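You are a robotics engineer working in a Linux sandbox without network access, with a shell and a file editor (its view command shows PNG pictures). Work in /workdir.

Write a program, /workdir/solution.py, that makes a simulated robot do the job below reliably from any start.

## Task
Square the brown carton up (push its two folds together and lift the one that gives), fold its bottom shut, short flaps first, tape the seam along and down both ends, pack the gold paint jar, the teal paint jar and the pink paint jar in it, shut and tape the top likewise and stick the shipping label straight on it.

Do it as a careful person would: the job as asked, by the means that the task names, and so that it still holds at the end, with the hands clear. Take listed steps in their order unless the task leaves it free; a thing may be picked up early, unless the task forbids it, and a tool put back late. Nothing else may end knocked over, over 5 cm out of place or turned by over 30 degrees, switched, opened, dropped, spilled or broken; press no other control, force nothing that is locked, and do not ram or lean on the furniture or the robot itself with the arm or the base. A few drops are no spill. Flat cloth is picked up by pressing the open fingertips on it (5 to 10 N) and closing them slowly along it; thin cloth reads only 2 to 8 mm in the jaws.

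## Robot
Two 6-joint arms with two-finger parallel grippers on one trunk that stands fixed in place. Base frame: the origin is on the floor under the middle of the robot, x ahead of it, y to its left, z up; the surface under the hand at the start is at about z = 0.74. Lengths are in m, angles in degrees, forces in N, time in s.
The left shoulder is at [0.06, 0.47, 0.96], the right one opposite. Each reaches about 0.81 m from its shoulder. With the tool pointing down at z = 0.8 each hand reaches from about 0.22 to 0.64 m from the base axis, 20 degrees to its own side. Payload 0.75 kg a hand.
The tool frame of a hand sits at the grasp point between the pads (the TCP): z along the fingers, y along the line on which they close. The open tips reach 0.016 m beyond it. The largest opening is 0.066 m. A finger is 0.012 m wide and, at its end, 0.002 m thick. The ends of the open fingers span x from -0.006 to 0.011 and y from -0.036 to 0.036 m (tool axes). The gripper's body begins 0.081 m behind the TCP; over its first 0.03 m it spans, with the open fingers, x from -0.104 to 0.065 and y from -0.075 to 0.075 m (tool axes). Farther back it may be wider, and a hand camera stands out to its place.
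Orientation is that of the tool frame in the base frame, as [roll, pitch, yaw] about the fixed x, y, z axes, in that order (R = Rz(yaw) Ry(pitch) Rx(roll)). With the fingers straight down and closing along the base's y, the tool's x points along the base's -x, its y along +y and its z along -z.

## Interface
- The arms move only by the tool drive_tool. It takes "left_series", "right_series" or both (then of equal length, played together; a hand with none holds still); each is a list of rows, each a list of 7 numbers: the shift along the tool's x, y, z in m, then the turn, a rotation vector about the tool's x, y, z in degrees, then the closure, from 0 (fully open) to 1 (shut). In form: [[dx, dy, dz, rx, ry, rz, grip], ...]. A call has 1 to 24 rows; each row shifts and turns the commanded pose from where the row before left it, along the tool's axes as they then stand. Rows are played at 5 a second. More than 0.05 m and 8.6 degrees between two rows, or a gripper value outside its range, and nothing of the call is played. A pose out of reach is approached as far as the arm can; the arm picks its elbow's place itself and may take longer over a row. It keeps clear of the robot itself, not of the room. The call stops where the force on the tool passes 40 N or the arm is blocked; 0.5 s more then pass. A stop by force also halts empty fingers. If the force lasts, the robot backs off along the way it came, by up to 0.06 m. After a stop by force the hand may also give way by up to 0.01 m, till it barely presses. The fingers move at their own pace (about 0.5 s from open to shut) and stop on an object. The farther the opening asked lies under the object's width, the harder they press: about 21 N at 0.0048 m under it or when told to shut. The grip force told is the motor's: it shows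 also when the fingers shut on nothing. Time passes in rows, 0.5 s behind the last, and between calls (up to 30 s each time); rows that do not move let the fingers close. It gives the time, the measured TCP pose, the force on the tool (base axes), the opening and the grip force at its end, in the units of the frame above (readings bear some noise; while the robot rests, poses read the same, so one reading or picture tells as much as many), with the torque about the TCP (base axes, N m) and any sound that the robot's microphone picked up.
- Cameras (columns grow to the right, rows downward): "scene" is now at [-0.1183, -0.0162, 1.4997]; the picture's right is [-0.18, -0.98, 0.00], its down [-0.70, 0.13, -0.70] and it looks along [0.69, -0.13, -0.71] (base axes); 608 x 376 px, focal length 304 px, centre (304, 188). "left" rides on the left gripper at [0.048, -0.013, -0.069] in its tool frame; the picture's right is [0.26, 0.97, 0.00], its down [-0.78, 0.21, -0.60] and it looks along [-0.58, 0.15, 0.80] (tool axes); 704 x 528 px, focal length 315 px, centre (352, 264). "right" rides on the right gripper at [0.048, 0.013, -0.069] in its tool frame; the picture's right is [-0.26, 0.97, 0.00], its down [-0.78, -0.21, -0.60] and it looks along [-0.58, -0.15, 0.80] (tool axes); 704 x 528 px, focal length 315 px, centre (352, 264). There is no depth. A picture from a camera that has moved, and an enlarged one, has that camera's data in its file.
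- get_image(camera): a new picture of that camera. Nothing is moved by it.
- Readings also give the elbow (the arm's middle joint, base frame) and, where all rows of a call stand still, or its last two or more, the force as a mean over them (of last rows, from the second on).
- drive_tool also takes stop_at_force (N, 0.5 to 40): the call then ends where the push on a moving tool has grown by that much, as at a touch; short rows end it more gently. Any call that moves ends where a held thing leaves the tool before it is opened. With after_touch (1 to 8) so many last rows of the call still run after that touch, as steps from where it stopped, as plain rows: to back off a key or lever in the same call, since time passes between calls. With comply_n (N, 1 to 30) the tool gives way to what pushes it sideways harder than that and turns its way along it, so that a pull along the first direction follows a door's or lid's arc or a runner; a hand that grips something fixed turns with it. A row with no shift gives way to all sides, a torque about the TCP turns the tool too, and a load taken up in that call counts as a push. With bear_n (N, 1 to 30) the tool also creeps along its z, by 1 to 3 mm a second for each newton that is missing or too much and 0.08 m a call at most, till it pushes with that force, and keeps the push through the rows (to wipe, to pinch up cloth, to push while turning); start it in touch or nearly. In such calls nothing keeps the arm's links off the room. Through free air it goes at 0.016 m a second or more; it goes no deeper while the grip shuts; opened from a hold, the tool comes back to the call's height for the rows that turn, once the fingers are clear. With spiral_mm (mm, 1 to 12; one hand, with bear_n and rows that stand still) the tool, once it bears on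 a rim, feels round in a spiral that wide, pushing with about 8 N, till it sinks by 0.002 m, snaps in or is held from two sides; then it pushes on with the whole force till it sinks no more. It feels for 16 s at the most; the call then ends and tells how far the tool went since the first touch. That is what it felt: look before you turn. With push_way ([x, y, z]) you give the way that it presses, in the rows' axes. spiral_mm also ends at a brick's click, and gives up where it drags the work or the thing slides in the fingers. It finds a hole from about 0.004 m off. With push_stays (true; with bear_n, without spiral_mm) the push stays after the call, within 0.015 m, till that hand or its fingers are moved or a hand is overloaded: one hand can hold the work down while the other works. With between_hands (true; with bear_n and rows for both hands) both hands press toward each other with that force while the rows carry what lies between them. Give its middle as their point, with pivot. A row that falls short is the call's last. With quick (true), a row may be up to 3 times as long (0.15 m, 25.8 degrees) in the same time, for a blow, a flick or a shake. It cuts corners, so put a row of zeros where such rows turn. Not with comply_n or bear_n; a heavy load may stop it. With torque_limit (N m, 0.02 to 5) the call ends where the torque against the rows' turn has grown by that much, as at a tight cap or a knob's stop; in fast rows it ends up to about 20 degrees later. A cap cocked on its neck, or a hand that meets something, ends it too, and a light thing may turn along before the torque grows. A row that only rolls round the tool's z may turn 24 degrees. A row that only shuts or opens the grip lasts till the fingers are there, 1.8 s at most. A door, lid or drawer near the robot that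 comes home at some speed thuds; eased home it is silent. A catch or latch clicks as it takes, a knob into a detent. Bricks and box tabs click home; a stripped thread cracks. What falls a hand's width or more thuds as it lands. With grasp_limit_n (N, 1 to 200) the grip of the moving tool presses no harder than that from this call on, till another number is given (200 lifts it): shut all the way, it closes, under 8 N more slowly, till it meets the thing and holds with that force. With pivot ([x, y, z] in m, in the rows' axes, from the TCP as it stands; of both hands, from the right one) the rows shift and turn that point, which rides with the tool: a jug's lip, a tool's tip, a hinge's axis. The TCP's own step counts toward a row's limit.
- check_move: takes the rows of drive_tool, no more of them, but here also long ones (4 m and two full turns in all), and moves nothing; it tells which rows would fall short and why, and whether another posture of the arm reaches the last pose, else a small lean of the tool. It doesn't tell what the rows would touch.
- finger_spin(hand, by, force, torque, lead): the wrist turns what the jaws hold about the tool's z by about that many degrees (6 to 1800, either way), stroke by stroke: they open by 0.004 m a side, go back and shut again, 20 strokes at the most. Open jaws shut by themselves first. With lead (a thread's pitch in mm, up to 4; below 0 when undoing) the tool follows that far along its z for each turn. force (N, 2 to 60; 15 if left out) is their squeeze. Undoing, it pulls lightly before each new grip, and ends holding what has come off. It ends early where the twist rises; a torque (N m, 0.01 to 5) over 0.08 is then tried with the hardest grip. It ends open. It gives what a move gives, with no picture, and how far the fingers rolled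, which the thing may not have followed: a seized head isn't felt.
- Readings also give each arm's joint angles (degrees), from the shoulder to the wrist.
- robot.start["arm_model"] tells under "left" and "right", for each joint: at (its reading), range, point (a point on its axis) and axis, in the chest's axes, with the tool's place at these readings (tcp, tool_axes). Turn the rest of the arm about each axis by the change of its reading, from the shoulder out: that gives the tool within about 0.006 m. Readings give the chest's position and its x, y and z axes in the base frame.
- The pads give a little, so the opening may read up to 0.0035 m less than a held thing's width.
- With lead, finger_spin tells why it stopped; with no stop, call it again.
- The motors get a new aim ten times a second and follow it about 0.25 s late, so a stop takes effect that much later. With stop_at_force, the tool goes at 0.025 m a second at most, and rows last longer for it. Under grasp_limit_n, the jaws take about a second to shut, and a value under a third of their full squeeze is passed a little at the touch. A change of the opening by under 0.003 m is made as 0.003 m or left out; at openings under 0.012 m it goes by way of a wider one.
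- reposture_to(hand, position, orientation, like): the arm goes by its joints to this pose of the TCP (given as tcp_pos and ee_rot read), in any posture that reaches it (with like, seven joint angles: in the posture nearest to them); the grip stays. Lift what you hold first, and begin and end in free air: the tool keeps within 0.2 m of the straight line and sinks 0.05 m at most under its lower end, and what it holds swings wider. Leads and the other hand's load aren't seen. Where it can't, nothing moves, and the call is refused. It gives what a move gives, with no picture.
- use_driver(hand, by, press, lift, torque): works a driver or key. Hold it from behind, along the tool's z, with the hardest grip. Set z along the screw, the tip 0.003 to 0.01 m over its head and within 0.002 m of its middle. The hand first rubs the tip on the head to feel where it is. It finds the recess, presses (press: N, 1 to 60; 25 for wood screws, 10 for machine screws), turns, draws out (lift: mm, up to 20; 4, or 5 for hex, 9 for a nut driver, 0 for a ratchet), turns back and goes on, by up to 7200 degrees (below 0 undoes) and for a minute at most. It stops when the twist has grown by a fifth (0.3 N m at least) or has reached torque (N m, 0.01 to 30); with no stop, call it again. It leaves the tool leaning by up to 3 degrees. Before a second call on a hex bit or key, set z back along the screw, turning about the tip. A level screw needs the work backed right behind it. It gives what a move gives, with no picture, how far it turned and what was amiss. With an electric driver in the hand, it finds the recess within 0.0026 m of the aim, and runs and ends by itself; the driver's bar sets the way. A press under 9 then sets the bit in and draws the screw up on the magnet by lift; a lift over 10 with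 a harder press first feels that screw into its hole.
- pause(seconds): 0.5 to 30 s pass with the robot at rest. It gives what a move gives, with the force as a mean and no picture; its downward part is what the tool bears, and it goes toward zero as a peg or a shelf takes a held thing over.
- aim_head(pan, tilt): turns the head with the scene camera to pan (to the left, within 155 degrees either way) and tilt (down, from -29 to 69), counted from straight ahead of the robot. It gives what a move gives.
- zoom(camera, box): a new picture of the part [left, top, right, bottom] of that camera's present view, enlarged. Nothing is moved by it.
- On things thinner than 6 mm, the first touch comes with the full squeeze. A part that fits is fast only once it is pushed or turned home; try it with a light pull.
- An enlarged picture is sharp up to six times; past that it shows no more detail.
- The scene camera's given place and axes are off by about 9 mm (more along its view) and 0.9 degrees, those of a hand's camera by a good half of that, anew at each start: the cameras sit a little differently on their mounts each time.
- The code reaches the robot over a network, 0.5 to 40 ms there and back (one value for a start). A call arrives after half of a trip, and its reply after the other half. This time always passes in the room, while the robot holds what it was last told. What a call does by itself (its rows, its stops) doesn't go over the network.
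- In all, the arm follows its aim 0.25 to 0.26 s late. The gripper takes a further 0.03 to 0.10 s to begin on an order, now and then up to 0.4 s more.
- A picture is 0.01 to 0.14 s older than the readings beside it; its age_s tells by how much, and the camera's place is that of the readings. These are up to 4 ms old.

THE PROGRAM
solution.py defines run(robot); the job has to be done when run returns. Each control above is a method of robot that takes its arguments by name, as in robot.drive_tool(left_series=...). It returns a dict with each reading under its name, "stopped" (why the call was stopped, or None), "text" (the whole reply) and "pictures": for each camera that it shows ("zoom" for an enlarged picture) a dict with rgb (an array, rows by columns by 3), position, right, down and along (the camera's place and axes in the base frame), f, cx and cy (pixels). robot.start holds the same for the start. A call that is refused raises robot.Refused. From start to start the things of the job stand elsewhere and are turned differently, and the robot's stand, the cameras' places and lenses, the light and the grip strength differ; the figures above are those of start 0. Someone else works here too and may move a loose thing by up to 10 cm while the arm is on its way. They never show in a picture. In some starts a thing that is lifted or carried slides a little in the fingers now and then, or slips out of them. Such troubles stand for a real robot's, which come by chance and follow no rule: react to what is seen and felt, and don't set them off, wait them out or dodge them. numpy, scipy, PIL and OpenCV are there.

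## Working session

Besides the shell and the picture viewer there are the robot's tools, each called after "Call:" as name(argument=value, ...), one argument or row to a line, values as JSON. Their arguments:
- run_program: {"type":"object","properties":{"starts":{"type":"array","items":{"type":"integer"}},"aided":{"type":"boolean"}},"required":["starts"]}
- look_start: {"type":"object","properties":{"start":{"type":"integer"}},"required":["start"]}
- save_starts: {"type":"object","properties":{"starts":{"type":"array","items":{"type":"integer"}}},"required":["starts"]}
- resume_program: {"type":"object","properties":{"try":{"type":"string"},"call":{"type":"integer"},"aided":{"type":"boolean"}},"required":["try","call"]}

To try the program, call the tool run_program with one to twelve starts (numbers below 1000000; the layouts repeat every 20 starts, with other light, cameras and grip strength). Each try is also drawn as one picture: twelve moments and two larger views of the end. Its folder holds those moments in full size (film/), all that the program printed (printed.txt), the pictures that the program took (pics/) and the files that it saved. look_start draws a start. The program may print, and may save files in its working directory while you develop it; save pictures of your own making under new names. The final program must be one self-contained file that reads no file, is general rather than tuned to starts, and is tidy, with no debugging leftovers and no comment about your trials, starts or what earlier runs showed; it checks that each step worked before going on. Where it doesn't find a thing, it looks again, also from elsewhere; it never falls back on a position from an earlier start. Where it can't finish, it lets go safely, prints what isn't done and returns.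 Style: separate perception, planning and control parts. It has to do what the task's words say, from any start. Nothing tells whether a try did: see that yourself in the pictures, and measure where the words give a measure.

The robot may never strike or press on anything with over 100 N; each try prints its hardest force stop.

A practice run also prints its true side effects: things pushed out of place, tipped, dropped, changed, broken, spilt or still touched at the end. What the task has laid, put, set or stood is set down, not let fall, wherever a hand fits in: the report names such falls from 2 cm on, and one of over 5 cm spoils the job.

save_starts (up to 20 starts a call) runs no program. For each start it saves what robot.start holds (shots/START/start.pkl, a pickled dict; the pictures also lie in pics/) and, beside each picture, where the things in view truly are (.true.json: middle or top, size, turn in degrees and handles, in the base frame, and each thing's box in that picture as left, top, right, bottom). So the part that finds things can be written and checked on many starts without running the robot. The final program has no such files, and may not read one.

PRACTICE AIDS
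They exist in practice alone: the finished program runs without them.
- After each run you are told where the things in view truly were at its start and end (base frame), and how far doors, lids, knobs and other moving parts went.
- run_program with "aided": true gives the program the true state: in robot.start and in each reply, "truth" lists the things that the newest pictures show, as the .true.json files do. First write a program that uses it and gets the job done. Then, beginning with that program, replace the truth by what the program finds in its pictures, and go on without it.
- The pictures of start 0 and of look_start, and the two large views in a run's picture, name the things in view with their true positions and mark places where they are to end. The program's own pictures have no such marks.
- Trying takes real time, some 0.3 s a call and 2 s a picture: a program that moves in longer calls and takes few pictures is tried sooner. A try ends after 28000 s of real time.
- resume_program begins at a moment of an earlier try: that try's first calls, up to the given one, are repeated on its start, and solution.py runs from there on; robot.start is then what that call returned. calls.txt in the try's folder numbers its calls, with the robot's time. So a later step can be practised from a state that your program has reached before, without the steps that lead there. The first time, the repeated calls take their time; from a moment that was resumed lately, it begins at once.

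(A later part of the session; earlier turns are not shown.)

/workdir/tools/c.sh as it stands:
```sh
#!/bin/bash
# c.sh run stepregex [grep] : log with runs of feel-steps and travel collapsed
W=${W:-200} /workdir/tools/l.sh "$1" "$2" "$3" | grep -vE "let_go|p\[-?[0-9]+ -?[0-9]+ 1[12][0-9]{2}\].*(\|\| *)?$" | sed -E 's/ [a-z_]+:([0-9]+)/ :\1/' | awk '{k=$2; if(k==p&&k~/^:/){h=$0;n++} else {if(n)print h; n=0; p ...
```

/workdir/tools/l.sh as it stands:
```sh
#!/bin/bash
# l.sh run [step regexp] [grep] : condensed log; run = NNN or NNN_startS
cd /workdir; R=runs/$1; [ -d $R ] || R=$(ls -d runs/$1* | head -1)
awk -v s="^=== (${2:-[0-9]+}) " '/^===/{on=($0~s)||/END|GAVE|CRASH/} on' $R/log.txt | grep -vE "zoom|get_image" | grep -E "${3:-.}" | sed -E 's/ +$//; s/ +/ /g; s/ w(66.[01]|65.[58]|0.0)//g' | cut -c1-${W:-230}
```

```bash
cd /workdir; for s in 40 42 31; do echo "---- $s"; W=210 tools/c.sh 103_start$s 9 | grep -vE "^#[0-9]+ :[0-9]+ \|l p\[[0-9-]+ [0-9-]+ 1[12]" | sed -E 's/ (bbf|bbf|fbf|lbf|rbf)=[0-9]+//g' | head -32; done
```

```text
---- 40
=== 9 tip the carton on its side (after call 342, t=666.7, real 1125)
>> saw carton [361 -116] h48.5 roll-180 sk0.0 fl0 ERR [3 -1 -1] h0.1 sk-0.9
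>> plan_hug C[411 -40]h8 {'left': np.float64(48.75), 'right': np.float64(42.0)} strain 0.00 (10s)
#347 :1788 |l p[230 -8 949] e[-1 0 0] F[-2 -2 4] |r p[484 -231 948] e[0 1 1] F[2 0 4] || C[358 -116 864] hrt[48 -180 0] sk1
#348 :1789 |l p[248 -24 868] e[0 -1 -1] F[-2 10 3] |r p[469 -218 865] e[1 -1 -2] F[13 1 -6]
#351 :1793 |l p[250 -26 868] e[1 -2 -1] F[-1 9 3] |r p[467 -217 865] e[0 -1 -3] F[13 1 -5]
#363 :1793 |l p[262 -44 867] e[-7 -2 -2] F[-8 19 5] |r p[456 -206 867] e[9 -8 -1] F[17 -4 -6] || C[368 -128 864] hrt[49 -180 0] sk1
#364 :1795 |l p[262 -46 867] e[-9 -1 -2] F[-10 22 6] |r p[456 -207 868] e[12 -12 0] F[21 -5 -4] || C[369 -130 864] hrt[49 -180 0] sk1
#365 :1797 |l p[359 33 899] e[12 -2 -11] F[-15 24 3] w65.7 |r p[451 -197 907] e[12 -23 -1] r[-2 -1 -3] F[-4 -24 3] || C[414 -80 864] hrt[20 -180 0] sk1
#366 :1797 |l p[414 80 824] e[13 7 -9] F[-12 18 4] w65.9 |r p[438 -166 839] e[6 -12 8] F[-4 -18 11] || C[411 -42 864] hrt[11 -180 0] sk1 ltf=7
#367 :1798 |l p[402 124 827] e[9 -4 -5] F[9 -5 -7] |r p[430 -205 830] e[-9 2 -1] F[11 3 -7] || C[405 -40 864] hrt[9 -180 0] sk1
#368 :1799 |l p[402 132 920] e[10 -5 -4] F[3 -3 -6] |r p[433 -215 922] e[-8 2 -1] F[-1 0 -5] || C[405 -40 864] hrt[9 -180 0] sk1
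>> saw carton [406 -41] h9.1 roll-180 sk0.0 fl0 ERR [2 -1 -1] h-0.0 sk-0.9
>> SAYS Trying to tip the carton on its side: the carton does not lie on its side.
>> saw carton [406 -41] h9.1 roll-180 sk0.0 fl0 ERR [2 -1 -1] h-0.0 sk-0.9
>> plan_hug C[378 -20]h-8 {'left': np.float64(44.25), 'right': np.float64(42.0)} strain 0.02 (4s)
#377 :1788 |l p[374 124 948] e[-1 -1 0] F[0 -1 5] |r p[428 -209 947] e[0 0 0] F[2 0 4] || C[405 -40 864] hrt[9 -180 0] sk1
#378 :1789 |l p[379 103 868] e[1 0 0] F[-4 7 4] |r p[426 -187 867] e[1 0 0] F[-7 -4 4] || C[405 -41 864] hrt[9 -180 0] sk1
#381 :1793 |l p[379 101 869] e[1 -1 1] F[-4 6 3] |r p[425 -185 867] e[0 0 -1] F[-6 -3 3]
#390 :1793 |l p[386 86 869] e[4 4 1] F[-8 16 6] w65.9 |r p[428 -173 867] e[7 -8 0] F[-7 -12 4] || C[411 -53 864] hrt[8 -180 0] sk1
#391 :1795 |l p[388 85 869] e[6 7 1] F[-7 19 8] |r p[431 -173 866] e[10 -12 -1] F[-5 -15 4] || C[414 -53 864] hrt[9 -180 0] sk1
#392 :1797 |l p[403 90 908] e[16 5 -11] r[2 1 3] F[-8 27 0] w65.7 |r p[417 -164 910] e[12 -7 -8] r[-2 -1 -2] F[0 -22 -7] || C[412 -41 879] hrt[1 -174 2] sk1
#393 :1797 |l p[409 107 827] e[10 8 -4] F[-6 14 3] |r p[372 -146 835] e[7 -5 4] F[-7 -16 10] || C[378 -18 864] hrt[-4 -180 0] sk1 ltf=4
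#394 :1798 |l p[408 149 827] e[1 -4 -5] F[10 -5 -7] |r p[355 -193 828] e[-2 2 -3] F[8 3 -7] || C[376 -19 864] hrt[-5 -180 0] sk1
#395 :1799 |l p[411 160 921] e[3 -3 -3] F[3 -2 -6] |r p[355 -203 921] e[-1 2 -2] F[2 1 -6] || C[376 -19 864] hrt[-5 -180 0] sk1
>> saw carton [379 -20] h-4.6 roll-180 sk0.0 fl0 ERR [3 -1 -1] h-0.0 sk-0.9
>> SAYS Trying to tip the carton on its side: the carton does not lie on its side.
=== GAVE UP
---- 42
=== 9 tip the carton on its side (after call 273, t=542.8, real 862)
>> saw carton [365 -93] h54.1 roll-180 sk0.0 fl0 ERR [-1 -1 -1] h0.7 sk1.4
>> plan_hug C[411 -30]h10 {'left': np.float64(49.5), 'right': np.float64(42.0)} strain 0.02 (4s)
#278 :1788 |l p[226 0 947] e[1 -1 -2] F[-1 -2 3] |r p[500 -195 948] e[0 1 0] F[3 1 4] || C[366 -92 864] hrt[54 -180 0] sk-1
#279 :1789 |l p[243 -12 868] e[0 0 -1] F[-2 12 2] |r p[481 -184 866] e[-1 -1 -2] F[15 2 -6]
#282 :1793 |l p[244 -14 868] e[0 -1 -1] F[-2 13 3] |r p[480 -183 865] e[0 -1 -2] F[16 4 -5]
#296 :1793 |l p[263 -34 868] e[-7 -3 -1] F[-7 19 5] |r p[463 -171 867] e[8 -7 0] F[20 0 -6] || C[373 -100 864] hrt[57 -180 0] sk-1
#297 :1795 |l p[262 -37 868] e[-10 -4 -1] F[-10 21 5] |r p[463 -172 868] e[11 -10 1] F[23 -3 -6] || C[374 -102 864] hrt[57 -180 0] sk-1
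#298 :1797 |l p[357 38 901] e[11 -6 -9] F[-17 23 2] |r p[464 -184 910] e[20 -32 3] r[-1 -2 -5] F[-4 -28 5] || C[417 -72 872] hrt[29 -170 0] sk-1 btf=10
#299 :1797 |l p[413 87 835] e[15 8 3] F[-20 22 14] w64.0 |r p[445 -159 843] e[10 -21 12] r[1 -1 -3] F[0 -20 14] || C[421 -36 864] hrt[18 -180 0] sk-2 ltf=7
#300 :1798 |l p[400 131 829] e[11 -1 -3] F[11 -6 -6] |r p[434 -191 830] e[-11 0 -1] F[15 5 -8] || C[417 -32 864] hrt[16 -180 0] sk-2
#301 :1799 |l p[400 142 921] e[13 0 -3] F[-1 0 -6] |r p[434 -201 922] e[-12 0 -1] F[-3 0 -6] || C[417 -32 864] hrt[16 -180 0] sk-2
>> saw carton [416 -34] h15.6 roll-180 sk0.0 fl0 ERR [-1 -2 -1] h-0.7 sk1.5
>> SAYS Trying to tip the carton on its side: the carton does not lie on its side.
>> saw carton [416 -34] h16.0 roll-180 sk0.0 fl0 ERR [-1 -2 -1] h-0.3 sk1.5
>> plan_hug C[408 -80]h8 {'left': np.float64(31.25), 'right': np.float64(42.0)} strain 2.57 (15s)
#309 :1788 |l p[472 640 1396] e[-1 0 0] F[0 -1 4] |r p[485 -556 1323] e[0 -2 3] F[0 -1 6]
#310 :1788 |l p[364 127 946] e[-3 -2 1] F[1 -2 5] |r p[458 -199 947] e[0 -1 -1] F[2 0 4] || C[418 -33 864] hrt[16 -180 0] sk-2
#311 :1789 |l p[374 108 864] e[1 0 -1] F[-5 6 4] |r p[452 -178 866] e[0 -1 -1] F[-5 -3 3] || C[417 -32 864] hrt[16 -180 0] sk-2
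#314 :1793 |l p[375 106 865] e[1 0 0] F[-4 7 5] |r p[451 -176 866] e[-1 -1 -2] F[-8 -4 3]
#325 :1793 |l p[378 84 865] e[-2 1 0] F[-19 23 10] w65.6 |r p[453 -160 867] e[8 -8 0] F[0 -9 3] || C[437 -43 865] hrt[26 -179 0] sk-1
#326 :1795 |l p[379 80 865] e[-3 1 -1] F[-24 28 11] w65.6 |r p[457 -161 867] e[13 -14 -1] r[0 0 -2] F[-2 -14 2] || C[439 -46 865] hrt[27 -179 0] sk-1
#327 :1797 |l p[402 47 852] e[9 10 4] F[-9 8 4] |r p[434 -207 855] e[6 -12 4] F[-12 -6 5] || C[436 -77 864] hrt[17 -180 0] sk-1
#328 :1797 |l p[397 41 826] e[4 4 -3] F[-12 13 6] |r p[436 -206 835] e[8 -10 4] F[-8 -13 10] || C[437 -76 864] hrt[17 -180 0] sk-1 ltf=9
#329 :1798 |l p[387 89 826] e[1 -2 -3] F[10 -6 -8] |r p[435 -249 829] e[-1 0 -2] F[12 3 -6] || C[437 -76 864] hrt[17 -180 0] sk-1
#330 :1799 |l p[385 99 919] e[1 -1 -2] F[10 -6 -6] |r p[437 -259 919] e[0 0 -4] F[-3 0 -6] || C[437 -76 864] hrt[17 -180 0] sk-1
>> saw carton [436 -77] h15.9 roll-180 sk0.0 fl0 ERR [-1 -1 -1] h-1.0 sk1.4
>> SAYS Trying to tip the carton on its side: the carton does not lie on its side.
=== GAVE UP
---- 31
=== 9 tip the carton on its side (after call 273, t=510.4, real 871)
>> saw carton [357 -77] h47.4 roll-180 sk0.0 fl0 ERR [-6 0 -1] h1.0 sk-1.4
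>> plan_hug C[406 -39]h7 {'left': np.float64(49.473870225082635), 'right': np.float64(42.01780000368652)} strain 0.72 (15s)
#278 :1788 |l p[230 34 950] e[1 1 2] F[-1 -2 4] |r p[479 -195 946] e[0 0 -1] F[3 1 4] || C[362 -77 864] hrt[46 -180 0] sk1
#279 :1789 |l p[244 17 868] e[-1 0 -1] F[-1 11 3] |r p[463 -181 866] e[0 -1 -2] F[13 2 -6]
#282 :1793 |l p[246 17 868] e[-1 0 -1] F[-1 10 3] |r p[461 -180 866] e[0 -1 -2] F[13 2 -6]
#295 :1793 |l p[262 -2 866] e[-6 1 -3] F[-6 16 4] |r p[445 -164 866] e[5 -5 -2] F[15 -1 -6] || C[365 -78 864] hrt[47 -180 0] sk1
#296 :1795 |l p[262 -5 864] e[-9 0 -5] F[-8 18 3] |r p[446 -165 867] e[9 -8 0] F[18 -2 -6] || C[366 -80 864] hrt[47 -180 0] sk1
#297 :1797 |l p[363 47 928] e[16 -4 19] F[-12 21 16] w65.3 |r p[447 -185 908] e[16 -28 1] r[-1 -2 -3] F[-1 -27 6] || C[395 -73 872] hrt[25 -168 0] sk1 btf=13
#298 :1797 |l p[375 54 930] e[-23 -18 98] r[4 -27 13] F[7 -4 3] |r p[449 -185 902] e[25 -34 71] r[4 -28 8] F[12 2 -1] || C[399 -71 876] hrt[23 -164 0] sk1 btf=10
#298 !! stopped in row 5 (left hand): the force on the tool passed its limit at 40 N (the readings are from after the stop); the commanded pose is now the measured one
>> SAYS Trying to tip the carton on its side: a hand met something.
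>> saw carton [367 -83] h25.4 roll-180 sk0.0 fl0 ERR [-4 -2 -1] h1.0 sk-1.4
>> plan_hug C[408 -40]h8 {'left': np.float64(51.0), 'right': np.float64(42.0)} strain 0.19 (15s)
#308 :1788 |l p[289 65 950] e[0 -1 1] F[0 -1 4] |r p[436 -238 949] e[0 0 2] F[3 -1 3] || C[371 -82 864] hrt[24 -180 0] sk1
#309 :1789 |l p[300 45 869] e[1 -1 0] F[-2 9 3] |r p[428 -220 870] e[1 -1 3] F[6 0 -4]
#312 :1793 |l p[300 43 869] e[0 -1 0] F[-2 8 3] |r p[427 -217 870] e[1 -1 3] F[7 0 -4]
#325 :1793 |l p[311 21 865] e[-1 3 -4] F[-6 15 4] |r p[419 -197 867] e[6 -6 0] F[11 -3 -6] || C[374 -87 864] hrt[26 -180 0] sk1
#326 :1795 |l p[313 19 863] e[-1 5 -6] F[-7 20 4] |r p[422 -197 867] e[10 -10 -1] F[13 -7 -6] || C[376 -88 864] hrt[26 -180 0] sk1
#327 :1797 |l p[375 61 894] e[5 7 -12] F[-15 24 0] |r p[434 -181 899] e[12 -17 -5] r[-2 -1 -2] F[-6 -20 0] || C[404 -59 892] hrt[14 -124 5] sk1
#328 :1797 |l p[405 84 822] e[7 12 -10] F[-14 20 5] |r p[435 -167 825] e[7 -16 -6] F[-7 -17 4] || C[416 -40 827] hrt[9 -93 2] sk1
#329 :1798 |l p[393 124 830] e[2 -1 -3] F[10 -6 -7] |r p[432 -204 829] e[-3 1 -2] F[9 3 -7] || C[412 -39 819] hrt[8 -90 0] sk1
#330 :1799 |l p[392 133 922] e[3 -1 -2] F[-2 0 -5] |r p[434 -213 921] e[-2 1 -2] F[-2 0 -6]
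>> saw carton [406 -40] h8.4 roll-90 sk0.0 fl0 ERR [-5 -1 0] h-0.1 sk-1.4
=== 19 END (after call 591, t=1154.6, real 1944)
```

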